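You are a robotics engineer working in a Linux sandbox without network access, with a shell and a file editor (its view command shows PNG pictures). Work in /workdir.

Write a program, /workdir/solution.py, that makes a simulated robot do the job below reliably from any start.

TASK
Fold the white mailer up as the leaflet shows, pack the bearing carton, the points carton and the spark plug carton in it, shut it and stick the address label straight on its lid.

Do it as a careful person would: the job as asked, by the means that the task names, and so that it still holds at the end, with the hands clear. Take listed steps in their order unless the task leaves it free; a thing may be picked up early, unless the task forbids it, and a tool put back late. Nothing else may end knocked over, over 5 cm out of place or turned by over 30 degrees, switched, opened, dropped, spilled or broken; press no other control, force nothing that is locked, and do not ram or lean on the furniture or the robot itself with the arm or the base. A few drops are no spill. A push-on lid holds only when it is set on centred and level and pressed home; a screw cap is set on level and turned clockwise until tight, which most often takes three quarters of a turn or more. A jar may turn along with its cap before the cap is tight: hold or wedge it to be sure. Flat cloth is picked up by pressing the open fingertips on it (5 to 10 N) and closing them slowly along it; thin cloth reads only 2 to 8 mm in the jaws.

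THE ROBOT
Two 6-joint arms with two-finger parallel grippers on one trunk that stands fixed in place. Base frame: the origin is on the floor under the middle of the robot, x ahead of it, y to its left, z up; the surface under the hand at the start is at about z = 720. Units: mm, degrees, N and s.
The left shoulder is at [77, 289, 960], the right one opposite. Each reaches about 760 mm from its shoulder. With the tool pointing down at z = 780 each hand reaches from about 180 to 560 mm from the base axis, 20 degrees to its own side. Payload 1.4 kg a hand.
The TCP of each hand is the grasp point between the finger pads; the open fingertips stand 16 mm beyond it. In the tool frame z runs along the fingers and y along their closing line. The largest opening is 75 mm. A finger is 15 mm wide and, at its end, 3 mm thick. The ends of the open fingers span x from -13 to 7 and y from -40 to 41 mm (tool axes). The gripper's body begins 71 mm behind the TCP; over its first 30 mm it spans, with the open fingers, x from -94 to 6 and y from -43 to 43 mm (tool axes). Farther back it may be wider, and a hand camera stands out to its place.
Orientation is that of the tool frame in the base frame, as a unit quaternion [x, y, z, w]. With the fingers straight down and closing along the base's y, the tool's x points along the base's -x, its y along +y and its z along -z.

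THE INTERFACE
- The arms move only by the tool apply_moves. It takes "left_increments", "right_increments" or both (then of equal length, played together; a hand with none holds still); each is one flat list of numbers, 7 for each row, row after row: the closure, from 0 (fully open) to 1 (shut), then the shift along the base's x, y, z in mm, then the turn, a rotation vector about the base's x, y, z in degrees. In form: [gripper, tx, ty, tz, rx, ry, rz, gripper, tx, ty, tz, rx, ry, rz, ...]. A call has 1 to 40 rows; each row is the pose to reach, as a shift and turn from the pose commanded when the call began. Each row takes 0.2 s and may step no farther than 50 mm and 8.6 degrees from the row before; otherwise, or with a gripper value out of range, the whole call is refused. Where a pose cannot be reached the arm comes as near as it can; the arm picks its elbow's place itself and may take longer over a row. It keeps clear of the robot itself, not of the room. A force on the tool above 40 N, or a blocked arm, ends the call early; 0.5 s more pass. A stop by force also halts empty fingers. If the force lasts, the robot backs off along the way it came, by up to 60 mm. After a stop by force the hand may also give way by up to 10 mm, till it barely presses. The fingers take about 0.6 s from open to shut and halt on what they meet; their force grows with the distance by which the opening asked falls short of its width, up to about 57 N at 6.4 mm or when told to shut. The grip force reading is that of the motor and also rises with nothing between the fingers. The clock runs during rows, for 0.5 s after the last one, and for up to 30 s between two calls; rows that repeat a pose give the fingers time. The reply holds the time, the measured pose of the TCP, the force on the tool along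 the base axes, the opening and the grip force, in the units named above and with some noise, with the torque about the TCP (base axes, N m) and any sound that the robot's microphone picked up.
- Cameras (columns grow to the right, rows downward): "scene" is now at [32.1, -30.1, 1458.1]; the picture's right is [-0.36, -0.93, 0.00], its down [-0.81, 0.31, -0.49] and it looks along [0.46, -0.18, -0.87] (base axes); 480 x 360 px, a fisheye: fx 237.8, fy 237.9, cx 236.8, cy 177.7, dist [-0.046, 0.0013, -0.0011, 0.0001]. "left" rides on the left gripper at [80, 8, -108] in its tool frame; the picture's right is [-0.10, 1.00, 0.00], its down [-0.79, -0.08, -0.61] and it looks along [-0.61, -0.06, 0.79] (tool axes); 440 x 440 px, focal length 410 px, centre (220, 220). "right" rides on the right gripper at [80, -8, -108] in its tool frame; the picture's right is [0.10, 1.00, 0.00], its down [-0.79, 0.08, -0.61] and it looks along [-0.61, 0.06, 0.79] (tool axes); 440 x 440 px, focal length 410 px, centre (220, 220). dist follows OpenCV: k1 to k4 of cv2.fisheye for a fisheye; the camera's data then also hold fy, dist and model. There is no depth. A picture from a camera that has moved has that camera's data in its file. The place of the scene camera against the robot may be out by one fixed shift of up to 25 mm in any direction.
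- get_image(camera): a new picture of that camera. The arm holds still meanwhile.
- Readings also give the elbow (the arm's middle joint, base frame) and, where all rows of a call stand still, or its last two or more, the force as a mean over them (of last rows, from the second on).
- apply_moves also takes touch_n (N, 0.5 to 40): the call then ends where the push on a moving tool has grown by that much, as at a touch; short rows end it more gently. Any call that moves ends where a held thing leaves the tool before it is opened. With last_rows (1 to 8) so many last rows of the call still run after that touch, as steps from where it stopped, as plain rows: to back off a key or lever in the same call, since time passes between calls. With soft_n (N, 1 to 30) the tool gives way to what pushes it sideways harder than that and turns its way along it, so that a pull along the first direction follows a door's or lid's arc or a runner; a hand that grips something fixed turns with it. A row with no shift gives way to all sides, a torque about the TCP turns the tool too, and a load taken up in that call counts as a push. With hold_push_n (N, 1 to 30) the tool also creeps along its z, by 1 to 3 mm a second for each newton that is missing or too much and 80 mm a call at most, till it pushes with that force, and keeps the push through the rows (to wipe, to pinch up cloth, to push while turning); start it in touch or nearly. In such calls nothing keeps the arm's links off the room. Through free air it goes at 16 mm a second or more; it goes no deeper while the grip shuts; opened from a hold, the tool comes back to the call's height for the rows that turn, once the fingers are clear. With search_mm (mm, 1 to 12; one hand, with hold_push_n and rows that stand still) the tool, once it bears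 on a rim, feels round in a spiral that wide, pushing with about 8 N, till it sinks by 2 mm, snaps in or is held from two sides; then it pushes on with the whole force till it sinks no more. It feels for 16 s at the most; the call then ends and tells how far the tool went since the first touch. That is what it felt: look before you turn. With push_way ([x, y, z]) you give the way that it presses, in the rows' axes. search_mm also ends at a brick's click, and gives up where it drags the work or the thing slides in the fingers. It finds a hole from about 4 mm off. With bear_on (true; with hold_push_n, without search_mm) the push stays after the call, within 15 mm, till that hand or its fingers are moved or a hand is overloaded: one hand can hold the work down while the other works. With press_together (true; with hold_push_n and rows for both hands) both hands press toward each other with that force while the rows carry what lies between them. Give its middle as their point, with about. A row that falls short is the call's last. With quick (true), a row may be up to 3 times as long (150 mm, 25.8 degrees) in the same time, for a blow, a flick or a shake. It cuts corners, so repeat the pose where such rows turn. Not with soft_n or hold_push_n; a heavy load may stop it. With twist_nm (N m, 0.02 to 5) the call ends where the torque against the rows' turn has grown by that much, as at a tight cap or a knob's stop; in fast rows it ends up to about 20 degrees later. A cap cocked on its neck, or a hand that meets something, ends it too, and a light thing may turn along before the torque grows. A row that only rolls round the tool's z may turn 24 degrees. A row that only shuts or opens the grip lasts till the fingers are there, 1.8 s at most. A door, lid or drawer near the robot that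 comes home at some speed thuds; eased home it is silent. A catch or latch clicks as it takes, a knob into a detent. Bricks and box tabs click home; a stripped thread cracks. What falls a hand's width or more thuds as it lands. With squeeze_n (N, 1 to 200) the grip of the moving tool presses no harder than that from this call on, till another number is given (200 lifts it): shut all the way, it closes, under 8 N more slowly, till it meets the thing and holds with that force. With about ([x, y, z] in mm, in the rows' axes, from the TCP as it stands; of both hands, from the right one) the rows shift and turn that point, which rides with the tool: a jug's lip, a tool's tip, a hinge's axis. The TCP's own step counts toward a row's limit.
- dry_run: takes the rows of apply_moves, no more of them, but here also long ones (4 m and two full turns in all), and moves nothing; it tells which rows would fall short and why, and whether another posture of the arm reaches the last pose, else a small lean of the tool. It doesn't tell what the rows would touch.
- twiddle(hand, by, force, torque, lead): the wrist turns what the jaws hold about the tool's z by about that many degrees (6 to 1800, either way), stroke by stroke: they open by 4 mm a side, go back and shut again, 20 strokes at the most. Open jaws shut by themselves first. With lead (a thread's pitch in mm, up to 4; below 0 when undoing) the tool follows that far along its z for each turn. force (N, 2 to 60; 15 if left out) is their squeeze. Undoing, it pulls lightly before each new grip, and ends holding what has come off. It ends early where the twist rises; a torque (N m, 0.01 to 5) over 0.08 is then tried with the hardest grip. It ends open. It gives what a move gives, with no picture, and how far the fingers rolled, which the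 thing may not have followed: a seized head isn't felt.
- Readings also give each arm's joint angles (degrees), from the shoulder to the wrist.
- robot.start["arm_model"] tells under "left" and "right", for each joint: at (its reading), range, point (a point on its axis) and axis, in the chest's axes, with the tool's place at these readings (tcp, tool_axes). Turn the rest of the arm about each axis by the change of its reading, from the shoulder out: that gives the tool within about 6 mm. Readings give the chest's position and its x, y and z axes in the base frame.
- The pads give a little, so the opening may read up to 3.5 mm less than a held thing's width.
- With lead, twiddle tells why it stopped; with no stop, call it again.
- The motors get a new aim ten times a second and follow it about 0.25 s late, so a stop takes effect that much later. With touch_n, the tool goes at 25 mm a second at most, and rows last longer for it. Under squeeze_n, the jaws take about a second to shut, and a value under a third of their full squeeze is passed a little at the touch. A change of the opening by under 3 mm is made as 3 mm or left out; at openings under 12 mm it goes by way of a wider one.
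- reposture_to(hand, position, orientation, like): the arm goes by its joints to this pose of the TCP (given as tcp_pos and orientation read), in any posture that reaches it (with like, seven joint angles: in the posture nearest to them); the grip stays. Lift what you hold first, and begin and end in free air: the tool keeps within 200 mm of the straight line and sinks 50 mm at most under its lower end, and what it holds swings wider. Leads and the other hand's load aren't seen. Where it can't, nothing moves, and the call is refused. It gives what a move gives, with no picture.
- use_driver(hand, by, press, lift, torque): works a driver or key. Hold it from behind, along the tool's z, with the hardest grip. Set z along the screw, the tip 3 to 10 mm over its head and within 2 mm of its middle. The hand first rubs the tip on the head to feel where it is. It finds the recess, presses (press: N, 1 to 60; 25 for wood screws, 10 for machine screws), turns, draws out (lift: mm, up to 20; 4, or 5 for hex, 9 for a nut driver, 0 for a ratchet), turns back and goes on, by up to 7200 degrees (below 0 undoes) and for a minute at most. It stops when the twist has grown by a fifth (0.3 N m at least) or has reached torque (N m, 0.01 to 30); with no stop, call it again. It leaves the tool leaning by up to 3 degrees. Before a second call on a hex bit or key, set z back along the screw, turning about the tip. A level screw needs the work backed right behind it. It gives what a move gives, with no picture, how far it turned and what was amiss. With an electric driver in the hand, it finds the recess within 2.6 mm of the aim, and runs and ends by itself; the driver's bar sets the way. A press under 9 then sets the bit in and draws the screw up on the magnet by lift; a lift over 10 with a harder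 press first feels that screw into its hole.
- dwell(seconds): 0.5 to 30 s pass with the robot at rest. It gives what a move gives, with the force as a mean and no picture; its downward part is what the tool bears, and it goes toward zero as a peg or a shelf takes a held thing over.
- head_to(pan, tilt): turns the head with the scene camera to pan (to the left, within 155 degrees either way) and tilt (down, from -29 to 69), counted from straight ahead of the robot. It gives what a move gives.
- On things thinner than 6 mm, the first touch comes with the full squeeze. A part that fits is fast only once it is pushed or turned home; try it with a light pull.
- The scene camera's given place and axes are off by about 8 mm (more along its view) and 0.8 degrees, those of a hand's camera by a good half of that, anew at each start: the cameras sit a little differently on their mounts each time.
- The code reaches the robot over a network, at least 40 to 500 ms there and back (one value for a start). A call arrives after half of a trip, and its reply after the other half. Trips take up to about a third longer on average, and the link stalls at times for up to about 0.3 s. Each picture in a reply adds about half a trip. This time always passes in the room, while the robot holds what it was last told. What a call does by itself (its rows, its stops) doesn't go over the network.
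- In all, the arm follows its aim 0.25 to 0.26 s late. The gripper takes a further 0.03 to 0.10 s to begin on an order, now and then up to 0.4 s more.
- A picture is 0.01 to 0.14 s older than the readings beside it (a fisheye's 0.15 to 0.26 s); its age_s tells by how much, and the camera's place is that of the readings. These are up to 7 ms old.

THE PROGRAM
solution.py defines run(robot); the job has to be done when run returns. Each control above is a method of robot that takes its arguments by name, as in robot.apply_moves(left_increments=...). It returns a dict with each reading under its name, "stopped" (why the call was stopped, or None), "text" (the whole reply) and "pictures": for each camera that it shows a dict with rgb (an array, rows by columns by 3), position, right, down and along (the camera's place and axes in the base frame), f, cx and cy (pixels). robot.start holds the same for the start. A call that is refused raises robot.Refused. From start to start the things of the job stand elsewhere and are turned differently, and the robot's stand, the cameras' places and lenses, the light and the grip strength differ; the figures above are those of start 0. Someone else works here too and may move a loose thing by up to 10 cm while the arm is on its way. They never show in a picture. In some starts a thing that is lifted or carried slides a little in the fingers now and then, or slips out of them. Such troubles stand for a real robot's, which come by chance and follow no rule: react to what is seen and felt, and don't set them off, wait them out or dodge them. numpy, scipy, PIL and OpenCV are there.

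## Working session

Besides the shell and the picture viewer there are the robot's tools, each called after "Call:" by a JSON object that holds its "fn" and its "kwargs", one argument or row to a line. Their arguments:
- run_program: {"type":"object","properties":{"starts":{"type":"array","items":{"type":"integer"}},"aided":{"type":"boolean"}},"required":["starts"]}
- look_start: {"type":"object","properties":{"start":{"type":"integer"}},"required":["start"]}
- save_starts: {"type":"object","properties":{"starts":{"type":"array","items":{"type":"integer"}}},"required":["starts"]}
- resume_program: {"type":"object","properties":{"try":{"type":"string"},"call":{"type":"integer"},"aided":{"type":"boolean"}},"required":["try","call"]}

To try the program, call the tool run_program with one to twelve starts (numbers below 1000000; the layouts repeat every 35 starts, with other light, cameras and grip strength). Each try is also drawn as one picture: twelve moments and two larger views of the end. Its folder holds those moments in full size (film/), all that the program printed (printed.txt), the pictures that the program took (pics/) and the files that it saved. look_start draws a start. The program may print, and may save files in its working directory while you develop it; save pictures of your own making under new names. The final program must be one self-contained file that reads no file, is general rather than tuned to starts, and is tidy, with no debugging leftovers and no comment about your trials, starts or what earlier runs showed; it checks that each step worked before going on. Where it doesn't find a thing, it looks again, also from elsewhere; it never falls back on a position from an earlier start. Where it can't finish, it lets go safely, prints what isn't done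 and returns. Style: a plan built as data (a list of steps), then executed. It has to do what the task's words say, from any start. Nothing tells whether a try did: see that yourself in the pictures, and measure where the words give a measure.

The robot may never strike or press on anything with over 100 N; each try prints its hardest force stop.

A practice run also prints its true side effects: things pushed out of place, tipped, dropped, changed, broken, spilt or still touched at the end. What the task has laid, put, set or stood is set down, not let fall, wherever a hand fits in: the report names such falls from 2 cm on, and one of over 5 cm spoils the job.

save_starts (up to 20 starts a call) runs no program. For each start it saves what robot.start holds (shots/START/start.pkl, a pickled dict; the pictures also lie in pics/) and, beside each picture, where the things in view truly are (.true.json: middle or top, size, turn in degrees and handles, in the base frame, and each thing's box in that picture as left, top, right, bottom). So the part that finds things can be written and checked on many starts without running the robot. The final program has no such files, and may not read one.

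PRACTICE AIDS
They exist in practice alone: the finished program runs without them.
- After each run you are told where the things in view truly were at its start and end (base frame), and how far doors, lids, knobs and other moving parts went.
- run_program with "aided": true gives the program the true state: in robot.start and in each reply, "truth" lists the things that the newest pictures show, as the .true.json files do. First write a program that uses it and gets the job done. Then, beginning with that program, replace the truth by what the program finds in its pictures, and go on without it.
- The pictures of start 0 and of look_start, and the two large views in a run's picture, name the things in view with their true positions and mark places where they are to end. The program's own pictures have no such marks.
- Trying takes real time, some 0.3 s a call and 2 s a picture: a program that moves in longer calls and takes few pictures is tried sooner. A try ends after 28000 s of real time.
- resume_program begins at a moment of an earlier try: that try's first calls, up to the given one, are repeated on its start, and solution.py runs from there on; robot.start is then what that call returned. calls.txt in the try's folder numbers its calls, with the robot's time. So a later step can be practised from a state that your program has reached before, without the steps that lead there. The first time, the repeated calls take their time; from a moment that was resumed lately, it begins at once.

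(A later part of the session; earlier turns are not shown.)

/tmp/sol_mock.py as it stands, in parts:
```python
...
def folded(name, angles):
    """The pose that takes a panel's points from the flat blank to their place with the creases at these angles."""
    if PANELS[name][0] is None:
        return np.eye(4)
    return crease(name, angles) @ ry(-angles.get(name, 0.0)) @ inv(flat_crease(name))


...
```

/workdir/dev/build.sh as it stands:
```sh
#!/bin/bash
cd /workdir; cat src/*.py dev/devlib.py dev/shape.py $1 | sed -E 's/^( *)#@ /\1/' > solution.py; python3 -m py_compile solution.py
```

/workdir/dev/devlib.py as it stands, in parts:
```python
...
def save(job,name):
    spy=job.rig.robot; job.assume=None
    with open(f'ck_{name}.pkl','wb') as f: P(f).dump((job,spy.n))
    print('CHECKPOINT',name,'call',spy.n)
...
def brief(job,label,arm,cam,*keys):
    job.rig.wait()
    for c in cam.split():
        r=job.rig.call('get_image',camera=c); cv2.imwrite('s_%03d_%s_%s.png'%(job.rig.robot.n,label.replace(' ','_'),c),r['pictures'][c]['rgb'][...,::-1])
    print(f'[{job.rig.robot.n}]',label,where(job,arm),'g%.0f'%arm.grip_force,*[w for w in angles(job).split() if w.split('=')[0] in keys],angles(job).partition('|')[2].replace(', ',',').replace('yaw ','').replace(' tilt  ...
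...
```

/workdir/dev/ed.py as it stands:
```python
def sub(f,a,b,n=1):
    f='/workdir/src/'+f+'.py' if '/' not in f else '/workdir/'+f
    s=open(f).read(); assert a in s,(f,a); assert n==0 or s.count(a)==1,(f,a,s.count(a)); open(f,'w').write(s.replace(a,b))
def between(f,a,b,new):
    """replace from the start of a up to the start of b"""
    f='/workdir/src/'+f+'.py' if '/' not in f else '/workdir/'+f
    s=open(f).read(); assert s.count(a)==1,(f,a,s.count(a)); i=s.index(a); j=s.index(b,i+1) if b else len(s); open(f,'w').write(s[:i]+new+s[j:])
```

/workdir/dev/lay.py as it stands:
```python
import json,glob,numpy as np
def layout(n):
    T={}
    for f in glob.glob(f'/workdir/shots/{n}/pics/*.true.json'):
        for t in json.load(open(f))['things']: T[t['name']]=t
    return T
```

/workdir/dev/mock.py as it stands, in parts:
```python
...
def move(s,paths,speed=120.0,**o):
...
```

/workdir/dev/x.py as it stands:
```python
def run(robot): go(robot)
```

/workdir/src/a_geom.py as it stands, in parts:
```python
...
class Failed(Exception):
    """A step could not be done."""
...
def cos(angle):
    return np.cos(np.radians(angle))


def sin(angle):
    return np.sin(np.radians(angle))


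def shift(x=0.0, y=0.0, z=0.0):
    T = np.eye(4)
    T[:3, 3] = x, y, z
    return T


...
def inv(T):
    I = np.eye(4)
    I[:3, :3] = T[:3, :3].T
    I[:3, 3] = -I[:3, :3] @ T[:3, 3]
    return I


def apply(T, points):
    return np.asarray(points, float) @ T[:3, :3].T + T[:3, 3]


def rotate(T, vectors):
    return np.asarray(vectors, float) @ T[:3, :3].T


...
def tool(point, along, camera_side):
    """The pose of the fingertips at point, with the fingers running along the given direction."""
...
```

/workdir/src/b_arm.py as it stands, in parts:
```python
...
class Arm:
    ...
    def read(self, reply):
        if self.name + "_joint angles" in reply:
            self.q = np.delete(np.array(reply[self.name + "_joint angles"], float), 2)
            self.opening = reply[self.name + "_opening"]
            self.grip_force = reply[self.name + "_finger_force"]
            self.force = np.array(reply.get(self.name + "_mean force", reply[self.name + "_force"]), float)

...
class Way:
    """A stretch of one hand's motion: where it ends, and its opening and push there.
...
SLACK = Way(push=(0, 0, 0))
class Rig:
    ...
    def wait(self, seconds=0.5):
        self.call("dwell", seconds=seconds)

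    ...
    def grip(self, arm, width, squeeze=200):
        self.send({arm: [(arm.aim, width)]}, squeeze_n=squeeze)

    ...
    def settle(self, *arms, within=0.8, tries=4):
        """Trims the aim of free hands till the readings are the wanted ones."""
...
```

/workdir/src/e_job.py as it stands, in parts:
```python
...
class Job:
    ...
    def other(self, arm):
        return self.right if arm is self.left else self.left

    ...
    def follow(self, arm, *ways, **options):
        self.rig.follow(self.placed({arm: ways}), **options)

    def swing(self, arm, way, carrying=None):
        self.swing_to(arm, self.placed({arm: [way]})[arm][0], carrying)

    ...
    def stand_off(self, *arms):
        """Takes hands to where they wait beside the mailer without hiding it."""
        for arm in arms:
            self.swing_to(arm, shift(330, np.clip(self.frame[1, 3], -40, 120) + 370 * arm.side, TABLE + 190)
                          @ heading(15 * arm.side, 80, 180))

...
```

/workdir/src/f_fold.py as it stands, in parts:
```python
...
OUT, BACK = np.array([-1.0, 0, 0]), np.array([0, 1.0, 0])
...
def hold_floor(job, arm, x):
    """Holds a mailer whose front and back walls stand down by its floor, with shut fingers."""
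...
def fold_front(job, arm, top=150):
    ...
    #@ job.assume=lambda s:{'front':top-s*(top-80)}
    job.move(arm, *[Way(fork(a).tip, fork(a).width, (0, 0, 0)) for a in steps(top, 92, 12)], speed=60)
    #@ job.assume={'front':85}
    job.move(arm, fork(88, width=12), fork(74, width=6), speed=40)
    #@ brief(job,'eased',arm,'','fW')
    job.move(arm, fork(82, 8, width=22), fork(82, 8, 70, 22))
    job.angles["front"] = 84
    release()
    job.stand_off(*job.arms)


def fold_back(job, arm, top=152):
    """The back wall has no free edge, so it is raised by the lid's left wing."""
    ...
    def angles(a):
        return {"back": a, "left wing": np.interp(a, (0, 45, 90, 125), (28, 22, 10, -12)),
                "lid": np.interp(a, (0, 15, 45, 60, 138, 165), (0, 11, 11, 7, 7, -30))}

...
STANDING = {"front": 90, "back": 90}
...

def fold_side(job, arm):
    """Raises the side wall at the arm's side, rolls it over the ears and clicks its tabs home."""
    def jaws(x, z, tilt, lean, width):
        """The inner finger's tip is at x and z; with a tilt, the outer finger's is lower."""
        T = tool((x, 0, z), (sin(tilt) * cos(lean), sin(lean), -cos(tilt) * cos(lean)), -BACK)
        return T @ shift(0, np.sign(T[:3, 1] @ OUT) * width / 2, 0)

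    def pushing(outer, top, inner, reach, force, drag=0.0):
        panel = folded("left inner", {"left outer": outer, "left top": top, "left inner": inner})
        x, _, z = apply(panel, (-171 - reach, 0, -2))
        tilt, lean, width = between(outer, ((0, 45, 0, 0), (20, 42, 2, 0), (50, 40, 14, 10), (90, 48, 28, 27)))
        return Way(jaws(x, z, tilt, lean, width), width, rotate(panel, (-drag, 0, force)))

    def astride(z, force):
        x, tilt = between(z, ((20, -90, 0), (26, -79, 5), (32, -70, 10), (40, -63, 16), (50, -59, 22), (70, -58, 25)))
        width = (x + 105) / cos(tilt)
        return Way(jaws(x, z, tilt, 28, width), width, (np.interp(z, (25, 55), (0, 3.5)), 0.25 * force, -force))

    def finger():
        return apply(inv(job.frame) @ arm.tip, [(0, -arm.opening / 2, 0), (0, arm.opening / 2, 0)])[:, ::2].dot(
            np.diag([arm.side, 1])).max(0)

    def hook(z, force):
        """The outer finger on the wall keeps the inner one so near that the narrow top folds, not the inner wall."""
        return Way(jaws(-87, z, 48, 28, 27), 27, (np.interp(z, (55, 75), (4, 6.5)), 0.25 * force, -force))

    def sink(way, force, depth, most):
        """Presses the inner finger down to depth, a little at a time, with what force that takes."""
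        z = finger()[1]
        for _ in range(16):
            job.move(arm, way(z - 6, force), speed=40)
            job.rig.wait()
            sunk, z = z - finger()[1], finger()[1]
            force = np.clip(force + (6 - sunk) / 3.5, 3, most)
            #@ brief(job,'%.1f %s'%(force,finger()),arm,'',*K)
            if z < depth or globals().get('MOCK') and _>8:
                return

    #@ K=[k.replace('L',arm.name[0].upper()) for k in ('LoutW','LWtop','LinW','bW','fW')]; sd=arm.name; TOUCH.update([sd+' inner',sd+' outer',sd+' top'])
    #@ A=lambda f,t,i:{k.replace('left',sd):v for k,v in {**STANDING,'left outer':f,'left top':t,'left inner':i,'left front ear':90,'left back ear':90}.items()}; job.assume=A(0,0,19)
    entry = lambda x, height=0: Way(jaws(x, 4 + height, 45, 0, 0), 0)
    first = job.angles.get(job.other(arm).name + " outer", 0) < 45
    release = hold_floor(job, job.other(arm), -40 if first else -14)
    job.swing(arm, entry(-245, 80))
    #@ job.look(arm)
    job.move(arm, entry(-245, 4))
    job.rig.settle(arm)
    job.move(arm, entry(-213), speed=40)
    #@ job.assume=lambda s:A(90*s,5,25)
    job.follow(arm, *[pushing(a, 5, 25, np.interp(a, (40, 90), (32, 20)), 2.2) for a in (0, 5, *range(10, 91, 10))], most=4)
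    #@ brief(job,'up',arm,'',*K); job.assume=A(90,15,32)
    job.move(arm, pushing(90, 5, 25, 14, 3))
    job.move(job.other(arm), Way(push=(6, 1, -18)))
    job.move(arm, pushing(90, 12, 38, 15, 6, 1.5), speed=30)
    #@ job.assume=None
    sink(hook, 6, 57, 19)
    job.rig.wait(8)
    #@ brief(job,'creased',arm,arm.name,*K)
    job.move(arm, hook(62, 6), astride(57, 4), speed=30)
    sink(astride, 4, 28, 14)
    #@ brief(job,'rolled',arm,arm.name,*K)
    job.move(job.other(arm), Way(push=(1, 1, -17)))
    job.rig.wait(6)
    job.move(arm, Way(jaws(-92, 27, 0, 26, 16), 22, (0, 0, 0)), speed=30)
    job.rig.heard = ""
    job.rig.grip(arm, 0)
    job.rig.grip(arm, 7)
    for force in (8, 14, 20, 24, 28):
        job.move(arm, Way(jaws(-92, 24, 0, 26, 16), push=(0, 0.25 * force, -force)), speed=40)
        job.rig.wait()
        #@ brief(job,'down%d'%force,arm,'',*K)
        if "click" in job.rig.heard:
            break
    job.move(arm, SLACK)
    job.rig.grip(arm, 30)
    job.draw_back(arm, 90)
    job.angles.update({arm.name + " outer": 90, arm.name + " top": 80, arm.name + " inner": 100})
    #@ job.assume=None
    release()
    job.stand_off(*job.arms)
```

```bash
cd /workdir/dev && python3 - <<'EOF'
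from ed import *
between('f_fold','def fold_side(job, arm):','    job.stand_off(*job.arms)\n\n\n' if 0 else '\0','') if 0 else None
s=open('../src/f_fold.py').read()
i=s.index('def fold_side(job, arm):')
new='''def fold_side(job, arm):
    """Raises the side wall at the arm's side, rolls it over the ears and presses it down till its tabs click."""
    def jaws(x, z, tilt, lean, width, y=0):
        """The inner finger's tip is at x, y and z; with a tilt, the outer finger's is lower."""
        T = tool((x, y, z), (sin(tilt) * cos(lean), sin(lean), -cos(tilt) * cos(lean)), -BACK)
        return T @ shift(0, np.sign(T[:3, 1] @ OUT) * width / 2, 0)

    def pushing(outer, top, inner, reach, force, drag=0.0):
        panel = folded("left inner", {"left outer": outer, "left top": top, "left inner": inner})
        x, _, z = apply(panel, (-171 - reach, 0, -2))
        tilt, lean, width = between(outer, ((0, 45, 0, 0), (20, 42, 2, 0), (50, 35, 14, 20), (90, 25, 28, 52)))
        return Way(jaws(x, z, tilt, lean, width), width, rotate(panel, (-drag, 0, force)))

    def astride(z, force):
        x, tilt = between(z, ((20, -90, 0), (26, -79, 5), (32, -70, 10), (40, -63, 16), (50, -59, 22), (70, -58, 25)))
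        width = (x + 105) / cos(tilt)
        return Way(jaws(x, z, tilt, 28, width), width, (np.interp(z, (25, 55), (0, 3.5)), 0.25 * force, -force))

    def lying(force):
        """With the wall between its fingers, the hand leans so far that its body lies on the wall's top."""
        return Way(jaws(-91, 14, 0, 50, 18, 28), push=(0, 0, -force, 70 * force, 0, 0))

    def finger():
        return apply(inv(job.frame) @ arm.tip, [(0, -arm.opening / 2, 0), (0, arm.opening / 2, 0)])[:, ::2].dot(
            np.diag([arm.side, 1])).max(0)

    #@ K=[k.replace('L',arm.name[0].upper()) for k in ('LoutW','LWtop','LinW','bW','fW')]; sd=arm.name; TOUCH.update([sd+' inner',sd+' outer',sd+' top'])
    #@ A=lambda f,t,i:{k.replace('left',sd):v for k,v in {**STANDING,'left outer':f,'left top':t,'left inner':i,'left front ear':90,'left back ear':90}.items()}; job.assume=A(0,0,19)
    entry = lambda x, height=0: Way(jaws(x, 4 + height, 45, 0, 0), 0)
    first = job.angles.get(job.other(arm).name + " outer", 0) < 45
    release = hold_floor(job, job.other(arm), -40 if first else -14)
    job.swing(arm, entry(-245, 80))
    job.move(arm, entry(-245, 4))
    job.rig.settle(arm)
    job.move(arm, entry(-213), speed=40)
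    #@ job.assume=lambda s:A(90*s,5,25)
    job.follow(arm, *[pushing(a, 5, 25, np.interp(a, (40, 90), (32, 20)), 2.2) for a in (0, 5, *range(10, 91, 10))], most=4)
    #@ brief(job,'up',arm,'',*K); job.assume=A(90,15,32)
    job.move(arm, pushing(90, 5, 25, 14, 3))
    job.move(job.other(arm), Way(push=(6, 1, -18)))
    for force in np.arange(7, 18, 1.5):
        job.move(arm, pushing(90, 15, 32, 14, force, 1.5), speed=30)
        job.rig.wait()
        #@ brief(job,'%.1f %s'%(force,finger()),arm,'',*K)
        if finger()[0] > -80 or globals().get("MOCK"):
            break
    else:
        raise Failed("the side wall doesn't roll")
    force, z = 5.0, 78.0
    #@ job.assume=None
    for _ in range(25):
        job.move(arm, astride(z - 7, force), speed=40)
        job.rig.wait()
        sunk, z = z - finger()[1], finger()[1]
        force = np.clip(force + (6 - sunk) / 5, 3, 14)
        #@ brief(job,'%.1f %s'%(force,finger()),arm,'',*K)
        if z < 28 or globals().get('MOCK') and _>6:
            break
    job.move(job.other(arm), Way(push=(1, 1, -17)))
    #@ job.assume=A(90,80,100)
    job.move(arm, Way(jaws(-90, 27, 0, 28, 20), 20, (0, 0, 0)), Way(jaws(-91, 27, 0, 50, 18, 28), 18), speed=40)
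    job.rig.settle(arm)
    #@ brief(job,'leant',arm,arm.name+' scene',*K)
    job.rig.heard = ""
    for force, squeeze in ((14, 8), (20, 10), (26, 14), (30, 20)):
        job.move(arm, lying(force), speed=40)
        #@ job.rig.wait(); brief(job,'press%d'%force,arm,'',*K)
        job.rig.grip(arm, 0, squeeze)
        job.rig.wait()
        #@ brief(job,'squeeze%d'%squeeze,arm,arm.name,*K)
        if "click" in job.rig.heard:
            break
    job.move(arm, SLACK)
    job.rig.grip(arm, 30)
    job.move(arm, jaws(-85, 30, 0, 50, 30, 28), jaws(-85, 110, 0, 40, 30, 0))
    job.angles.update({arm.name + " outer": 90, arm.name + " top": 80, arm.name + " inner": 100})
    #@ job.assume=None
    release()
    job.stand_off(*job.arms)


'''
open('../src/f_fold.py','w').write(s[:i]+new)
EOF
cd /workdir; dev/build.sh dev/x.py; python3 -u dev/mock.py 21,14,0 10 12 2>&1 | tail -30
```

```text
#### layout 21 [(416, 20, -90), (415, 30, -88), (389, 90, -88), (440, 0, -90)]
    shove right [389.  90.] -88
   3 s
#### layout 14 [(386, 150, -70), (415, 10, -90), (395, 70, -88), (440, 0, -90)]
    shove right [395.  70.] -88
   3 s
#### layout 0 [(416, 20, -90), (415, 10, -90), (395, 10, -90), (440, 0, -90)]
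    shove right [395.  10.] -90
   3 s
```

```bash
cd /workdir; V=2 python3 -u dev/mock.py 21,14 10 12 2>&1 | cut -c1-200 | tail -50; sed -n 1,200p dev/mock.py | head -120
```

```text
    fold_ear1774: [r right wing:plate@73 3]
    fold_ear1774: [r right wing:plate@73 2]
    fold_ear1774: [r right wing:plate@73 0]
    fold_ears1813/fold_ear1779: [r right wing:plate@73 1]
    fold_ears1814/fold_ear1771: [r right front ear:f1@34 1]
    fold_ear1774: [r right front ear:f1@31 -0]
    fold_ear1774: [r right front ear:f1@25 -1]
    fold_ear1774: [r right front ear:f1@23 -1]
    fold_ear1774: [r right wing:wrist@139 -0]
    fold_ear1774: [r right wing:wrist@158 -1]
    fold_ear1774: [r right wing:wrist@139 -0] [r front:f2@56 4] [r right back ear:plate@73 3]
    fold_ears1814/fold_ear1779: [r right wing:wrist@139 -0]
  == 12 roll the right wall over
    fold_side1860: [r right inner:f1@29 -1]
    do2184/fold_side1884: [r right top:f2@34 4] [r right outer:f2@52 4] [r right top:f1@32 4] [r right inner:f1@59 4]
    do2184/fold_side1889: [r right outer:f2@23 4] [r right top:plate@73 -1] [r right inner:plate@73 -1] [r right outer:plate@73 0] [r right front ear:plate@73 -1]
    do2184/fold_side1896: [r right front ear:f1@69 -1] [r right top:f1@31 -1]
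   12 s
#### layout 14 [(386, 150, -70), (415, 10, -90), (395, 70, -88), (440, 0, -90)]
  == 10 roll the left wall over
    fold_side1860: [l left inner:f2@31 -1]
    do2184/fold_side1884: [l left top:f1@30 4] [l left top:f2@50 4] [l left inner:f2@27 4]
    do2184/fold_side1889: [l left outer:f1@41 4] [l left top:plate@73 -1] [l left inner:plate@73 -1] [l left outer:plate@73 0] [l left front ear:plate@73 -1]
    do2184/fold_side1896: [l left front ear:f2@59 -1] [l left back ear:f1@30 -1] [l left top:f2@31 -1]
  == 11 fold the right ears in
    shove right [395.  70.] -88
    shove1383: [r front:f1@14 -1] [r right front ear:f1@29 2] [r front:f2@14 -1]
    fold_ear1774: [r right back ear:f1@24 2]
    fold_ear1774: [r right back ear:f1@24 -0]
    fold_ear1774: [r right wing:plate@73 4]
    fold_ear1774: [r right wing:plate@73 0]
    fold_ear1774: [r right wing:plate@73 1]
    fold_ear1774: [r right wing:plate@73 3]
    fold_ear1774: [r right wing:plate@73 2]
    fold_ear1774: [r right wing:plate@73 0]
    fold_ears1813/fold_ear1779: [r right wing:plate@73 1]
    fold_ears1814/fold_ear1771: [r right front ear:f1@34 1]
    fold_ear1774: [r right front ear:f1@31 -0]
    fold_ear1774: [r right front ear:f1@25 -1]
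    fold_ear1774: [r right front ear:f1@23 -1]
    fold_ear1774: [r right wing:wrist@139 2]
    fold_ear1774: [r right wing:wrist@139 0]
    fold_ear1774: [r right wing:wrist@143 -1] [r front:f2@56 4] [r right back ear:plate@73 3]
    fold_ears1814/fold_ear1779: [r right wing:wrist@139 0]
  == 12 roll the right wall over
    fold_side1860: [r right inner:f1@29 -1]
    do2184/fold_side1884: [r right top:f2@34 4] [r right outer:f2@52 4] [r right top:f1@32 4] [r right inner:f1@59 4]
    do2184/fold_side1889: [r right outer:f2@23 4] [r right top:plate@73 -1] [r right inner:plate@73 -1] [r right outer:plate@73 0] [r right front ear:plate@73 -1]
    do2184/fold_side1896: [r right front ear:f1@69 -1] [r right top:f1@31 -1]
   12 s
"""offline run of the plan with an ideal robot and ideal sight: mock.py layouts [first last] ; V=1 for clearances"""
import sys,os,time,numpy as np
sys.path.insert(0,'/workdir/dev'); os.makedirs('/tmp/mock',exist_ok=True); os.chdir('/tmp/mock')
from lay import layout
G={'__name__':'sol'}; exec(compile(open(os.environ.get('SOL','/workdir/solution.py')).read(),'solution.py','exec'),G); globals().update({k:v for k,v in G.items() if not k.startswith('__') and k!='print'})
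G['MOCK']=True; V=int(os.environ.get('V',0))
def call(s,control,**a):
    for arm in s.arms: arm.q=arm.goal.copy(); arm.opening=arm.width or (60 if any(f.name=="prise" for f in __import__("traceback").extract_stack()) else 0)
    s.heard+='click'; return {'stopped':None}
Rig.call=call; Rig.wait=lambda s,seconds=0:None; Rig.settle=lambda s,*a,**k:None
G['brief']=G['show']=G['save']=G['check_held']=G['log_view']=lambda *a:None
Job.look=lambda s,arm=None:type('V',(),dict(foreign=None,light=0))(); Job.locate=lambda s,*a:None; Job.calibrate=lambda s,n:None; Job.map_table=lambda s:None; Job.sight_blank=lambda s:(s.frame,0)
Job.find=lambda s,finder,what:s.label if what=='label' else finder.__self__.frame
Carton.find=lambda s,v,w:s.frame; Carton.note=0; G['fit_place']=lambda v,i,f,frame,rise=0:(frame,1); G['seek']=lambda v,p,f,*a:f; G['label_is_on']=lambda *a:True; Carton.coloured=lambda *a:(1,0)
def links(side,q):
    P=chain(side,q)[1]
    return np.vstack([np.linspace(P[2],P[3],16),np.linspace(P[3],P[4],5)])
def cloud(side,q,w,fingers):
    p,n=hand_cloud(side,w); keep=np.ones(len(p),bool) if fingers else ~np.isin(n,('f1','f2'))
    return apply(chain(side,q)[0],p[keep]),n[keep]
def hgap(qa,wa,qb,wb,fingers):
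    if np.linalg.norm((chain(1,qa)[0]-chain(-1,qb)[0])[:3,3])>480: return 999,''
    a,na=cloud(1,qa,wa,fingers); b,nb=cloud(-1,qb,wb,fingers); la,lb=links(1,qa),links(-1,qb); ta,tb=cKDTree(a),cKDTree(b)
    d,i=ta.query(b,distance_upper_bound=120); j=d.argmin(); out=[(d[j],na[min(i[j],len(a)-1)]+'/'+nb[j])]
    d,i=ta.query(lb); out.append((d.min()-35,na[i[d.argmin()]]+'/link')); d,i=tb.query(la); out.append((d.min()-35,'link/'+nb[i[d.argmin()]]))
    out.append((cKDTree(la).query(lb)[0].min()-70,'link/link'))
    return min(out)
_send=Rig.send; _move=G['_rmove']
BL=[]
def move(s,paths,speed=120.0,**o):
    BL.clear()
    before={arm:(arm.goal,arm.aim,arm.width) for arm in s.arms}; sent={}; n0=len(LEANS); trace={arm:[] for arm in s.arms}; give=Arm.give
    def g(arm,q,f):
        if sys._getframe(1).f_code.co_name=='move': trace[arm].append(q); BL.append((round(40+6*max(1.3*np.linalg.norm(f[:3])-1.5,0)-12-gap(chain(arm.side,q)[0],chain(arm.side,q+give(arm,q,1.3*f))[0])[0]),arm.name[0],round(np.linalg.norm(f[:3]),1)))
        return give(arm,q,f)
    Arm.give=g; Rig.send=lambda s,aims,**o:sent.update(aims)
    try: _move(s,paths,speed,**o)
    finally: Arm.give=give; Rig.send=_send
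    n=max(map(len,sent.values())); job=JOBS[0]; notes={}; gc=gw=(999,'')
    things=[(c.name[:5],cKDTree(face_points(c.faces(c.frame),5))) for c in job.cartons]+[('feeder',cKDTree(face_points(feeder_faces(job.label),6)))]
    for k in sorted(set(range(0,n,max(1,n//6)))|{n-1}) if V else ():
        st=[(trace[a][k],*sent[a][k]) if a in sent else before[a] for a in s.arms]
        true=[x[0]+a.bent(x[0],a.errors) for a,x in zip(s.arms,st)]
        gc=min(gc,hgap(st[0][1],st[0][2],st[1][1],st[1][2],False)); gw=min(gw,hgap(true[0],st[0][2],true[1],st[1][2],True))
        for a,x in zip(s.arms,st):
            if a not in sent: continue
            dq=np.abs(x[1]-x[0]).max()
            if dq>11: notes[a.name[0]+' LOAD']=min(notes.get(a.name[0]+' LOAD',(99,)),(-dq,''))
            p=apply(a.tip_at(x[0])@inv(TIP),hand_cloud(a.side,x[2])[0][::3])
            for nm,tree in things:
                d=tree.query(p,distance_upper_bound=9)[0].min()
                if d<8 and not any(f.name in('pick','set_down','pack','move_aside') and getattr(sys._getframe(i).f_locals.get('carton'),'name','')[:5]==nm for i,f in enumerate(__import__('traceback').extract_stack()[::-1])): notes[a.name[0]+' '+nm]=min(notes.get(a.name[0]+' '+nm,(99,)),(d,''))
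            ang=getattr(job,'assume',None)
            if ang is not None and V>1:
                for c in clearances(a.side,a.tip_at(x[0]),x[2],ang((k+1)/n) if callable(ang) else ang,job.frame,near=6):
                    key,_,v=c.partition('='); key,_,at=key.partition('@'); key=a.name[0]+' '+key
                    if 'ROOM' not in key: notes[key]=min(notes.get(key,(99,)),(float(v.split()[0]) if v else 0,at))
    for a in sent: a.aim,a.width=sent[a][-1]
    call(s,'')
    t=' '.join(['cmd %.0f %s'%gc]*int(gc[0]<40)+['true %.0f %s'%gw]*int(gw[0]<15)+['[%s%s %.0f]'%(k,'@'+v[1] if v[1] else '',v[0]) for k,v in notes.items()])
    lean=max(LEANS[n0:],key=lambda l:l[1],default=('',0))
    if lean[1]>(5 if V else 10): t+=' lean %s %.0f'%lean
    if min(BL)[0]<8: t+=' BLOCK %d %s %s'%min(BL)
    if t: print('    %s:'%'/'.join('%s%d'%(f.name[:9],f.lineno) for f in __import__('traceback').extract_stack()[-4:] if f.filename=='solution.py' and f.name not in ('move','follow','swing','draw_back','swing_to')),t)
Rig.follow=lambda s,paths,most=6,speed=80,**o:move(s,paths,speed,**o)
Rig.move=move
_drag=drag; _shove=shove
def drag(job,T): print('    drag',T[:2,3].round(),round(yaw_of(T))); _drag(job,T)
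def shove(job,a,T): print('    shove',a.name,T[:2,3].round(),round(yaw_of(T))); _shove(job,a,T)
G['drag']=drag; G['shove']=shove
#MAIN
first,last=map(int,sys.argv[2:4]) if len(sys.argv)>3 else (0,99)
for n in eval('['+sys.argv[1]+']'):
    class R: start=pickle.load(open(f'/workdir/shots/{n}/start.pkl','rb')); Refused=KeyError
    job=Job(Spy(R())); JOBS[:]=[job]; T=layout(n); t0=time.time()
    fr=lambda name,d,turn=0:on_table(*T[name]['centre'][:2],T[name]['yaw']+turn) if name in T else on_table(*d)
    job.frame=fr('white mailer',None); job.label=shift(z=75)@fr('address label',(560,-330,0),90)
    for c,d,turn in zip(job.cartons,((585,336,10),(520,-200,0),(600,420,0)),(0,90,0)): c.frame=fr(c.name,d,turn)
    edge=min([300]+[c.frame[0,3]-38 for c in job.cartons]+[job.frame[0,3]-110])
    job.table=(GRID[...,0]>edge)&(GRID[...,0]<1000)&(np.abs(GRID[...,1]-job.frame[1,3])<600)
    ex,e0,e1={27:(850,-150,250),16:(810,-200,200),17:(840,-200,200),15:(800,-300,130),6:(715,-90,380),12:(700,-230,200),13:(690,-220,130),14:(650,-250,130),20:(705,-70,360),25:(720,-100,300),11:(735,-200,250),33:(735,-100,300),23:(745,-150,250),10:(735,-200,280),32:(735,-100,300)}.get(n,(765,-300,300)); job.tall=(GRID[...,0]>ex)&(GRID[...,0]<950)&(GRID[...,1]>e0)&(GRID[...,1]<e1)
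    job.clutter=footprint(laid(*f) for f in feeder_faces(job.label)+label_faces(job.label))|job.tall
    job.park(); print('#### layout',n,[(round(P[0,3]),round(P[1,3]),round(yaw_of(P))) for s in STATIONS for P in [s.place(job)]])
    for k,step in enumerate(make_plan(job)):
        if k>last: break
        job.assume=dict(job.angles)
        if k<first:
            job.angles.update({3:{"right inner":19},4:{"left inner":19},5:{"front":11},7:{"left wing":14},9:{"left front ear":92,"left back ear":92},11:{"right front ear":92,"right back ear":92}}.get(k,{}))
            if step.at: job.frame=step.at.place(job)
            if k==2:
                for c,p in zip(job.cartons,((500,480,20),(340,-420,-20),(370,480,20))): c.frame=on_table(*p)
            if step.action is pack: job.cartons.remove(step.arguments[0])
            job.angles.update({m:u[0] for m,u in step.bends.items()}); continue
        if V: print('  ==',k,step.title)
        LOADS.clear()
        try: step.do(job); os.environ.get('L') and print('  load',k,step.title,[max([l[1:] for l in LOADS if l[0]==n],default=0) for n in ('left','right')])
        except Failed as e: print('  FAILED',k,step.title,e,[(f.name,f.lineno) for f in __import__('traceback').extract_tb(e.__traceback__)][2:-1]); job.assume=None; job.let_go(); job.angles.update({m:u[0] for m,u in step.bends.items()})
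    print('   %.0f s'%(time.time()-t0))
```

Call:
{"fn": "resume_program", "kwargs": {
  "try": "089_start21",
  "call": 786,
  "aided": true
}}

```text
start 21: the program ran to its end; ended at 1783 s after 248 calls; force stops 0; side effects: none; picture: runs/091_start21/film.png
truly, at the start (base frame, mm): white mailer middle [426.0, 30.0, 721.0], turned -81.0 degrees; bearing carton middle [583.0, 246.0, 729.0], turned -21.0 degrees; white mailer inside top [429.0, 30.0, 723.0], turned -81.0 degrees; points carton middle [482.0, -301.0, 730.0], turned -98.0 degrees; spark plug carton middle [401.0, 323.0, 732.0], turned 136.0 degrees; address label middle [558.0, -283.0, 795.0], turned -92.0 degrees; white mailer right front ear middle [355.0, -110.0, 721.0], turned to -0.0 degrees (shut 90.0, open 0.0); white mailer right wall top middle [451.0, -136.0, 721.0], turned to 0.0 degrees (shut 90.0, open 0.0); white mailer right outer wall middle [446.0, -103.0, 721.0], turned to 0.0 degrees (shut 90.0, open 0.0); white mailer right inner wall middle [456.0, -169.0, 721.0], turned to 0.0 degrees (shut 90.0, open 0.0); white mailer left front ear middle [316.0, 142.0, 721.0], turned to -0.0 degrees (shut 90.0, open 0.0); white mailer left outer wall middle [405.0, 162.0, 721.0], turned to 0.0 degrees (shut 90.0, open 0.0); white mailer left wall top middle [400.0, 196.0, 721.0], turned to 0.0 degrees (shut 90.0, open 0.0); white mailer front wall middle [335.0, 16.0, 721.0], turned to 0.0 degrees (shut 90.0, open 0.0); white mailer left inner wall middle [395.0, 229.0, 721.0], turned to 0.0 degrees (shut 90.0, open 0.0); white mailer right back ear middle [535.0, -82.0, 721.0], turned to 0.0 degrees (shut 90.0, open 0.0)
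truly, at the end (base frame, mm): white mailer middle [431.0, -4.0, 721.0], turned -91.0 degrees; bearing carton middle [459.0, 16.0, 732.0], turned -92.0 degrees; white mailer inside top [435.0, -4.0, 723.0], turned -91.0 degrees; points carton middle [416.0, -323.0, 730.0], turned -92.0 degrees; spark plug carton middle [382.0, 380.0, 732.0], turned -160.0 degrees; address label middle [558.0, -283.0, 795.0], turned -92.0 degrees; white mailer right outer wall middle [429.0, -108.0, 752.0], turned to 89.6 degrees (shut 90.0, open 0.0); white mailer right wall top middle [429.0, -104.0, 783.0], turned to 79.1 degrees (shut 90.0, open 0.0); white mailer right inner wall middle [429.0, -101.0, 754.0], turned to 100.1 degrees (shut 90.0, open 0.0); white mailer right lid wing middle [491.0, -120.0, 844.0], turned to 1.4 degrees (shut 90.0, open 0.0); white mailer front wall middle [369.0, -3.0, 752.0], turned to 90.3 degrees (shut 90.0, open 0.0); white mailer back wall middle [492.0, -5.0, 752.0], turned to 89.7 degrees (shut 90.0, open 0.0); white mailer lid middle [493.0, -5.0, 842.0], turned to 0.1 degrees (shut 90.0, open 0.0); label feeder middle [596.0, -285.0, 757.0], turned -92.0 degrees; white mailer tuck flap middle [493.0, -5.0, 929.0], turned to 0.1 degrees (shut 90.0, open 0.0); white mailer left inner wall middle [432.0, 92.0, 754.0], turned to 99.9 degrees (shut 90.0, open 0.0)
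truly, parts that move: white mailer right front ear turns from 90 (shut) to 0 (open) degrees: -0 at the start, -0 to 90 on the way, 89.6 at the end; white mailer right wall top turns from 90 (shut) to 0 (open) degrees: 0 at the start, -0.2 to 80.1 on the way, 79.1 at the end; white mailer right outer wall turns from 90 (shut) to 0 (open) degrees: 0 at the start, 0 to 90.7 on the way, 89.6 at the end; white mailer right inner wall turns from 90 (shut) to 0 (open) degrees: 0 at the start, 0 to 128.6 on the way, 100.1 at the end; white mailer left front ear turns from 90 (shut) to 0 (open) degrees: -0 at the start, -0 to -0 on the way, -0 at the end; white mailer left outer wall turns from 90 (shut) to 0 (open) degrees: 0 at the start, 0 to 0 on the way, 0 at the end; white mailer left wall top turns from 90 (shut) to 0 (open) degrees: 0 at the start, 0 to 79.3 on the way, 79.3 at the end; white mailer front wall turns from 90 (shut) to 0 (open) degrees: 0 at the start, 0 to 90.9 on the way, 90.3 at the end
Trouble as I tried to pack the points carton: the points carton isn't in the fingers.
GAVE UP pack the points carton
```

```bash
cd /workdir; cat runs/091_start21/out.txt | cut -c1-200 | tail -60; ls runs/091_start21/*.png
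```

```text
RESUMED (0.0, '089_start21', 's11')
== 12 roll the right wall over 10:56:53 {} cpu 0
[790] at [395.  99.] -87.4 share 0.96 err [6.4 0.8 0.6]
[793] at [395.  99.] -87.2 share 0.97 err [5.9 0.6 0.8]
[805] at [395.  98.] -87.1 share 0.94 err [5.9 0.4 0.9]
[825] up r [118.9  -0.5  75.6] F[0.4 1.  0.7] w52 g0 bW=90 fW=89 RinW=28 RoutW=90 RWtop=5  [389,98,721] -88
[830] 7.0 [-88.5  80.3] r [111.8  -0.1  68.3] F[ 4.8 -0.7  3. ] w51 g0 bW=90 fW=89 RinW=41 RoutW=91 RWtop=15  [389,98,721] -88
[833] 8.5 [-86.4  79.6] r [109.5  -0.7  68.4] F[ 4.7 -0.7  3. ] w51 g0 bW=90 fW=89 RinW=42 RoutW=91 RWtop=17  [389,98,721] -88
[836] 10.0 [-79.5  80.5] r [101.9  -3.6  69. ] F[ 3.7 -0.3  3. ] w52 g0 bW=90 fW=89 RinW=43 RoutW=91 RWtop=21  [389,98,721] -88
[839] 3.8 [-56.8  65.9] r [80.4 -5.1 54.1] F[ 3.3 -1.9  3.8] w52 g1 bW=90 fW=89 RinW=64 RoutW=91 RWtop=32  [389,98,721] -88
[842] 3.0 [-58.5  56.1] r [81.1 -2.8 46.3] F[ 4.9 -2.7  4.4] w49 g2 bW=90 fW=89 RinW=76 RoutW=91 RWtop=33  [389,98,721] -88
[845] 3.0 [-58.1  49.6] r [80.5 -0.8 41. ] F[ 3.6 -2.   3.6] w49 g1 bW=90 fW=89 RinW=84 RoutW=91 RWtop=33  [389,98,721] -88
[848] 3.0 [-62.4  42.4] r [82.7  0.3 36.2] F[ 3.2 -1.6  3.1] w44 g1 bW=90 fW=89 RinW=95 RoutW=91 RWtop=32  [389,98,721] -88
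[851] 3.0 [-67.9  34.4] r [85.5  0.4 30.4] F[ 2.3 -1.8  2.8] w37 g0 bW=90 fW=89 RinW=108 RoutW=91 RWtop=31  [389,98,721] -88
[854] 3.0 [-77.8  25.4] r [91.1  1.6 24. ] F[ 1.6 -1.7  2.6] w27 g1 bW=90 fW=89 RinW=125 RoutW=90 RWtop=31  [389,98,721] -88
   [858] STOP stopped in row 1 (right hand): the held thing left the tool; the commanded pose is now the measured one
   stop dev ('r', array([-1.4,  1.2, -0.8, -5. ,  4. , -1. ]), array([28.,  6.]), array([ 49.,  42., 116., -12., 119.,  33.]))
[869] leant r [96.  31.2 30.7] F[-2.2  1.4 -1.7] w18 g1 bW=90 fW=89 RinW=129 RoutW=90 RWtop=36  [389,97,721] -88
[872] press14 r [98.2 33.5 22.1] F[ 1. -3. 18.] w18 g1 bW=90 fW=89 RinW=110 RoutW=90 RWtop=59  [390,97,721] -88
[876] squeeze8 r [102.2  33.7  21.4] F[ 2.1 -3.5 18.7] w9 g9 bW=90 fW=89 RinW=110 RoutW=90 RWtop=70  [390,97,721] -88
[879] press20 r [103.5  33.8  20.8] F[ 1.1 -3.8 23.9] w9 g10 bW=90 fW=89 RinW=105 RoutW=90 RWtop=75  [390,97,721] -88
   [882] heard: click, click
   [882] TEXT heard: click, click
[883] squeeze10 r [103.2  34.5  20.8] F[ 1.7 -3.6 23.8] w9 g10 bW=90 fW=89 RoutW=90 RWtop=80  [390,97,721] -88
[891] at [397.  99.] -87.5 share 0.93 err [6.7 1.9 0.5] Rin=96 Rout=89/90 Rtop=80/79
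   lean ('left', np.float64(1.494885635134859))
   load ('left', np.float64(9.3), np.float64(4.3))
CHECKPOINT s12 call 891
== 13 pack the bearing carton 10:59:36 {'apply_moves': 98, 'dwell': 57, 'get_image': 4} cpu 4
[895] at [396.  99.] -87.5 share 0.94 err [6.4 1.9 0.5]
[898] at [396.  99.] -87.5 share 0.88 err [6.4 1.9 0.5]
[922] at [438.  -2.] -90.5 share 0.94 err [7.6 2.2 0.5]
   close look bearing carton [ 0.8 -2.5  2. ] 3.5 (np.float32(0.6344075), np.float64(0.7213114754098361))
[948] at [438.  -2.] -90.5 share 0.95 err [7.6 2.2 0.5]
[961] set l [-20.2  21.9  12. ] F[-0.   0.   0.1] w59 g0 
[965] at [438.  -2.] -90.3 share 0.93 err [6.8 1.9 0.7]
   load ('right', np.float64(0.0), np.float64(0.0))
CHECKPOINT s13 call 965
== 14 pack the points carton 11:01:14 {'apply_moves': 66, 'dwell': 25, 'get_image': 3} cpu 7
[968] at [438.  -2.] -90.4 share 0.93 err [6.7 1.9 0.6]
   aside points carton [ 493.  -298.3  720. ] 172 -> [ 420. -320.] 0 right 9 60
   close look points carton [-2.6  2.3  0.8] -0.2 (np.float32(0.53167564), np.float64(1.0))
   close look points carton [-1.   1.6 -0.1] 0.1 (np.float32(0.42952344), np.float64(1.0))
   [1026] STOP stopped in row 1 (right hand): the held thing left the tool; the commanded pose is now the measured one
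   stop dev ('r', array([ 1.4, -0.9, -0.8,  0.9,  1.6,  2. ]), array([11.,  1.]), array([ -3.,  28., 126.,   5.,  87.,  -3.]))
[1030] at [438.  -2.] -90.2 share 0.94 err [6.7 1.9 0.8]
Trouble as I tried to pack the points carton: the points carton isn't in the fingers.
   load ('left', np.float64(0.0), np.float64(0.0))
GAVE UP pack the points carton
[1034] failed r [173.7 -29.2  33.7] F[ 0.7 -1.5  0.5] w0 | bW=90 fW=90 LinW=100 lid=0 RinW=100 Rlidwing=1 RoutW=90 RWtop=79 tuck=0 | [431, -4, 721] yaw -91 tilt 0
runs/091_start21/film.png
runs/091_start21/s_1032_failed_scene.png
runs/091_start21/s_1033_failed_left.png
runs/091_start21/s_1034_failed_right.png
runs/091_start21/s_868_leant_right.png
runs/091_start21/s_869_leant_scene.png
runs/091_start21/s_876_squeeze8_right.png
runs/091_start21/s_883_squeeze10_right.png
runs/091_start21/s_961_set_left.png
```

```bash
cd /workdir; sed -n '/^def grasp\|^def pick\|^GRIP\|^def carton_grips/,$p' src/e_place.py
```

```text
def pick(job, arm, carton, grasp, width):
    """Takes a carton from the table, after a close look at it."""
    job.swing_to(arm, Way(carton.frame @ grasp @ shift(z=-70), OPEN))
    job.rig.settle(arm, within=1.5, tries=2)
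    view = job.look(arm)
    seen = carton.find(view, np.linalg.norm(GRID - carton.frame[:3, 3] * (1, 1, 0), axis=2) < 70)
    if seen is None:
        raise Moved("the %s isn't where it was" % carton.name)
    seen = fit_place(view, view.foreign, carton.faces, seen, 5.0)[0]
    seen = min((seen @ rz(turn) for turn in carton.like_turns()), key=lambda T: gap(T, carton.frame)[1])
    #@ if not globals().get('MOCK'): print('   close look',carton.name,(seen-carton.frame)[:3,3],round(wrap(yaw_of(seen)-yaw_of(carton.frame)),1),carton.note)
    if max(np.divide(gap(seen, carton.frame), (28, 20))) > 1:
        raise Moved("the %s has been moved" % carton.name)
    job.rig.move({arm: [Way(seen @ grasp @ shift(z=-35), min(width + 24, OPEN))]})
    job.rig.settle(arm)
    job.rig.move({arm: [seen @ grasp]}, 60)
    job.rig.settle(arm, tries=2)
    job.rig.grip(arm, 0, 8)
    job.rig.wait(1)
    check_held(arm, carton, width)
    job.rig.move({arm: [shift(z=22) @ seen @ grasp]}, 60)


def check_held(arm, carton, width):
    if not width - 6 < arm.opening < width + 3:
        raise Failed("the %s isn't in the fingers" % carton.name)


def set_down(job, arm, carton, frame, grasp, width):
    job.rig.move({arm: [shift(z=7) @ frame @ grasp]}, 60)
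    job.rig.settle(arm)
    check_held(arm, carton, width)
    job.rig.move({arm: [shift(z=-2.5) @ frame @ grasp]}, 30)
    job.rig.grip(arm, width + 7)
    carton.frame = frame


def move_aside(job, carton, swept):
    """Sets a carton down clear of the swept cells, and turned as the packing grasp needs."""
    obstacles = job.obstacles(carton)
    others = footprint(laid(c.frame, rectangle(*c.size[:2])) for c in job.cartons if c is not carton)
    rim = edge_points(rectangle(*carton.size[:2]), 10)[0]
    limits = [(distance_to(cells), least) for cells, least in ((swept, 40), (job.clutter, 45), (others, 45), (~job.table, 22))]
    here = carton.frame[:3, 3]
    side = 1 if here[1] > 0 else -1
    spots = [(x, y, yaw) for x in range(260, 661, 20) for y in range(-600, 641, 20) for yaw in range(-40, 41, 20)]
    cost = lambda x, y, yaw: (0.4 * np.hypot(x - here[0], y - here[1]) + np.hypot(x - 420, y - 330 * side)
                              + abs(yaw - np.degrees(np.arctan2(y - 300 * side, x - 60))))
    grasps = []
    for arm, turn, dip, roll, ahead in product(job.arms, range(0, 360, 90), (90, 70, 55, 45), (0, 180), (0, -0.25)):
        grasp, width = carton.grasp(dip, ahead, turn, roll)
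        if width < 65:
            reach = reach_of(job, arm, carton.frame @ grasp, width, obstacles)
            grasps.append((min(reach, 10) + dip / 50 + 8 * ahead - width / 20 + arm.side * side, arm, grasp, width))
    grasps.sort(key=lambda option: -option[0])
    places = (on_table(*spot) for spot in sorted(spots, key=lambda spot: cost(*spot)))
    places = (T for T in places if all(room(apply(T, rim)).min() > least for room, least in limits))
    places = list(islice((T for T in places if packing_hand(job, carton, T, obstacles)[2] > 8), 12))
    for (merit, arm, grasp, width), place, turn in product(grasps[:12], places, carton.like_turns()):
        end = place @ rz(turn)
        if reach_of(job, arm, end @ grasp, width, obstacles) > 5:
            #@ print('   aside',carton.name,here,round(yaw_of(carton.frame)),'->',place[:2,3],round(yaw_of(place)),arm.name,round(merit),width)
            pick(job, arm, carton, grasp, width)
            job.swing_to(arm, shift(z=22) @ end @ grasp, carton)
            set_down(job, arm, carton, end, grasp, width)
            job.rig.move({arm: [Way(width=min(width + 24, OPEN)), shift(z=50) @ end @ grasp]})
            return
    raise Failed("there is no free place for the " + carton.name)


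def clear_cartons(job, swept):
    """Moves one carton that lies in or at the swept cells, if there is one; tells whether it did."""
    room = distance_to(swept)
    for carton in job.cartons:
        carton.frame = job.find(carton.find, carton.name)
    for carton in job.cartons:
        if room(laid(carton.frame, rectangle(*carton.size[:2]))).min() < 14:
            move_aside(job, carton, swept)
            return True
    return False


def inside(job):
    """The cells of the map over the mailer's floor."""
    return footprint([laid(job.frame, box(-85, 85, -55, 55))])


def is_packed(job, carton):
    packed = carton.coloured(job.look(), inside(job))[0] > 0.12
    if packed:
        job.cartons.remove(carton)
    return packed


def pack(job, carton):
    carton.frame = job.find(carton.find, carton.name)
    arm, frame, reach = packing_hand(job, carton, carton.frame, job.obstacles(carton))
    if reach < 4:
        move_aside(job, carton, footprint(laid(job.frame, polygon) for polygon in SHUTTING.card))
        arm, frame, reach = packing_hand(job, carton, carton.frame, job.obstacles(carton))
    grasp, width = carton.packing_grasp
    carton.frame = frame
    pick(job, arm, carton, grasp, width)
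    over = lambda x, y, z: job.frame @ shift(x, y, z) @ rz(90) @ grasp
    (x, y), beside = carton.slot, -175 * arm.side
    job.swing_to(arm, over(beside, -35, 25), carton)
    job.locate()
    check_held(arm, carton, width)
    job.rig.move({arm: [over(beside, -35, 76), over(x, min(y, 0), 76), over(x, y, 70)]}, 100)
    job.rig.settle(arm, within=1.5, tries=2)
    set_down(job, arm, carton, job.frame @ shift(x, y, CARD) @ rz(90), grasp, width)
    #@ brief(job,'set',arm,arm.name)
    job.rig.move({arm: [over(x, y, 66), over(x, min(y, 0), 76), over(beside, -35, 90)]}, 100)
    job.stand_off(arm)
```

```bash
cd /workdir; grep -n "" runs/091_start21/calls.txt | sed -n '1005,1034p' | cut -c1-200; tail -30 runs/091_start21/moves.txt | cut -c1-200; python3 -c "
from PIL import Image
R='runs/091_start21/'
W=Image.new('RGB',(1400,880)); 
for k,f in enumerate(['s_876_squeeze8_right.png','s_961_set_left.png','s_1034_failed_right.png']): W.paste(Image.open(R+f),(440*k,0))
W.paste(Image.open(R+'s_869_leant_scene.png').crop((100,90,380,300)).resize((586,440)),(0,440)); W.paste(Image.open(R+'s_1032_failed_scene.png').crop((100,90,380,300)).resize((586,440)),(600,440)); W.save('v/a.png')"
```

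```text
1005:1005 1753.4 s apply_moves
1006:1006 1754.6 s dwell
1007:1007 1755.8 s dwell
1008:1008 1755.9 s get_image
1009:1009 1757.4 s apply_moves
1010:1010 1758.6 s dwell
1011:1011 1759.5 s apply_moves
1012:1012 1760.6 s dwell
1013:1013 1761.5 s apply_moves
1014:1014 1762.6 s dwell
1015:1015 1763.5 s apply_moves
1016:1016 1764.6 s dwell
1017:1017 1765.5 s apply_moves
1018:1018 1766.7 s apply_moves
1019:1019 1767.9 s dwell
1020:1020 1768.8 s apply_moves
1021:1021 1769.9 s dwell
1022:1022 1770.8 s apply_moves
1023:1023 1772.6 s apply_moves
1024:1024 1774.2 s dwell
1025:1025 1775.3 s apply_moves
1026:1026 1776.2 s apply_moves
1027:1027 1777.1 s apply_moves
1028:1028 1779.3 s apply_moves
1029:1029 1780.5 s dwell
1030:1030 1780.6 s get_image
1031:1031 1782.1 s dwell
1032:1032 1782.2 s get_image
1033:1033 1782.4 s get_image
1034:1034 1782.7 s get_image
893 l want[-408. -149.  210.] miss[-2. -5. -5.] push[0. 0. 0.] w0 g44 dq[ 0. -2. -2.  1. -0.  1.]
896 r want[ 35. -62. 116.] miss[ 3. -5. -1.] push[0. 0. 0.] w40 g0 dq[-0.  1.  1. -2. -1.  0.]
899 r want[ 35. -62.  36.] miss[ 3. -5. -1.] push[0. 0. 0.] w40 g0 dq[ 0.  1.  1. -2. -0.  0.]
909 r want[ 35. -62.  36.] miss[-2. -3. -2.] push[0. 0. 0.] w3 g20 dq[-0. -1.  1. -1.  0. -1.]
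919 r want[ 35. -62. 116.] miss[-0.  3. -3.] push[0. 0. 0.] w40 g0 dq[-0. -1. -1.  2.  0. -1.]
920 r want[ 500. -210.  210.] miss[ 1.  0. -2.] push[0. 0. 0.] w40 g0 dq[-0. -2.  1.  1.  1.  1.]
923 l want[-331.   54.   60.] miss[ 4. -5. -5.] push[0. 0. 0.] w75 g0 dq[ 1.  1. -1. -0.  2.  2.]
929 l want[-352.   58.   36.] miss[-5. -5. -4.] push[0. 0. 0.] w75 g0 dq[ 0.  1. -1. -1.  1.  1.]
938 l want[-375.   58.   10.] miss[-5. -6. -2.] push[0. 0. 0.] w75 g0 dq[ 0.  1. -0. -0.  1. -0.]
945 l want[-375.   58.   32.] miss[-0.  1. -5.] push[0. 0. 0.] w52 g11 dq[ 0. -2. -1.  1.  1.  0.]
946 l want[-175.  -40.   33.] miss[ -8. -14. -11.] push[0. 0. 0.] w52 g11 dq[ 0. -2.  0. -3. -1. -1.]
949 l want[-22.  23.  78.] miss[-4. -5. -9.] push[0. 0. 0.] w52 g10 dq[-0.  0. -1. -1. -1. -1.]
954 l want[-22.  23.  18.] miss[-4. -9. -6.] push[0. 0. 0.] w52 g11 dq[ 0.  1.  0. -2.  1. -0.]
958 l want[-22.  23.   8.] miss[ 1. -0.  3.] push[0. 0. 0.] w52 g11 dq[-0.  1.  0. -2.  0. -0.]
962 l want[-175.  -40.   98.] miss[-4. -5. -5.] push[0. 0. 0.] w59 g0 dq[-0. -2.  1. -2. -1. -1.]
963 l want[-369. -111.  190.] miss[-3. -5. -5.] push[0. 0. 0.] w59 g0 dq[-0. -1. -2.  1. -2. -0.]
966 l want[-501. -211.  210.] miss[-2. -6. -6.] push[0. 0. 0.] w59 g0 dq[ 0.  0. -1.  1. -0. -0.]
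969 r want[291.  18.  66.] miss[-2. -5. -4.] push[0. 0. 0.] w75 g0 dq[ 0.  1.  1. -2.  1.  0.]
976 r want[291.  35.  38.] miss[ 0. -9. -6.] push[0. 0. 0.] w75 g0 dq[-0.  1. -1. -2. -0. -0.]
984 r want[294.  55.  10.] miss[ 0. -6. -4.] push[0. 0. 0.] w75 g0 dq[-0.  1. -1. -1. -0. -1.]
991 r want[294.  55.  32.] miss[-1.  2. -0.] push[0. 0. 0.] w60 g5 dq[-0. -1. -1.  1. -0. -1.]
992 r want[318. -15.  31.] miss[-0. -5. -3.] push[0. 0. 0.] w60 g5 dq[-1. -1.  1. -1. -1. -1.]
993 r want[318. -15.  16.] miss[  0. -10.  -5.] push[0. 0. 0.] w60 g5 dq[-0.  1.  0. -2. -1. -1.]
1002 r want[318. -15.   6.] miss[ 1. -3. -1.] push[0. 0. 0.] w60 g5 dq[-0.  1.  1. -1.  0. -0.]
1004 r want[318. -15.  59.] miss[0. 6. 4.] push[0. 0. 0.] w74 g0 dq[ 0. -1. -0.  2.  0. -0.]
1005 r want[318. -38.  72.] miss[0. 4. 1.] push[0. 0. 0.] w74 g0 dq[ 0. -1. -1.  2.  1. -1.]
1009 r want[317. -24.  41.] miss[-0. -2. -2.] push[0. 0. 0.] w74 g0 dq[ 0.  1. -0. -1.  0.  0.]
1018 r want[316.  -9.   9.] miss[-0. -4. -1.] push[0. 0. 0.] w74 g0 dq[ 0.  1. -1. -2.  0.  0.]
1025 r want[316.  -9.  31.] miss[-0.  4. -0.] push[0. 0. 0.] w60 g0 dq[ 0. -1. -1.  2. -1. -0.]
1028 r want[175. -28.  34.] miss[-3. -0. -0.] push[0. 0. 0.] w0 g10 dq[ 0.  1. -1.  1.  1.  1.]
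```

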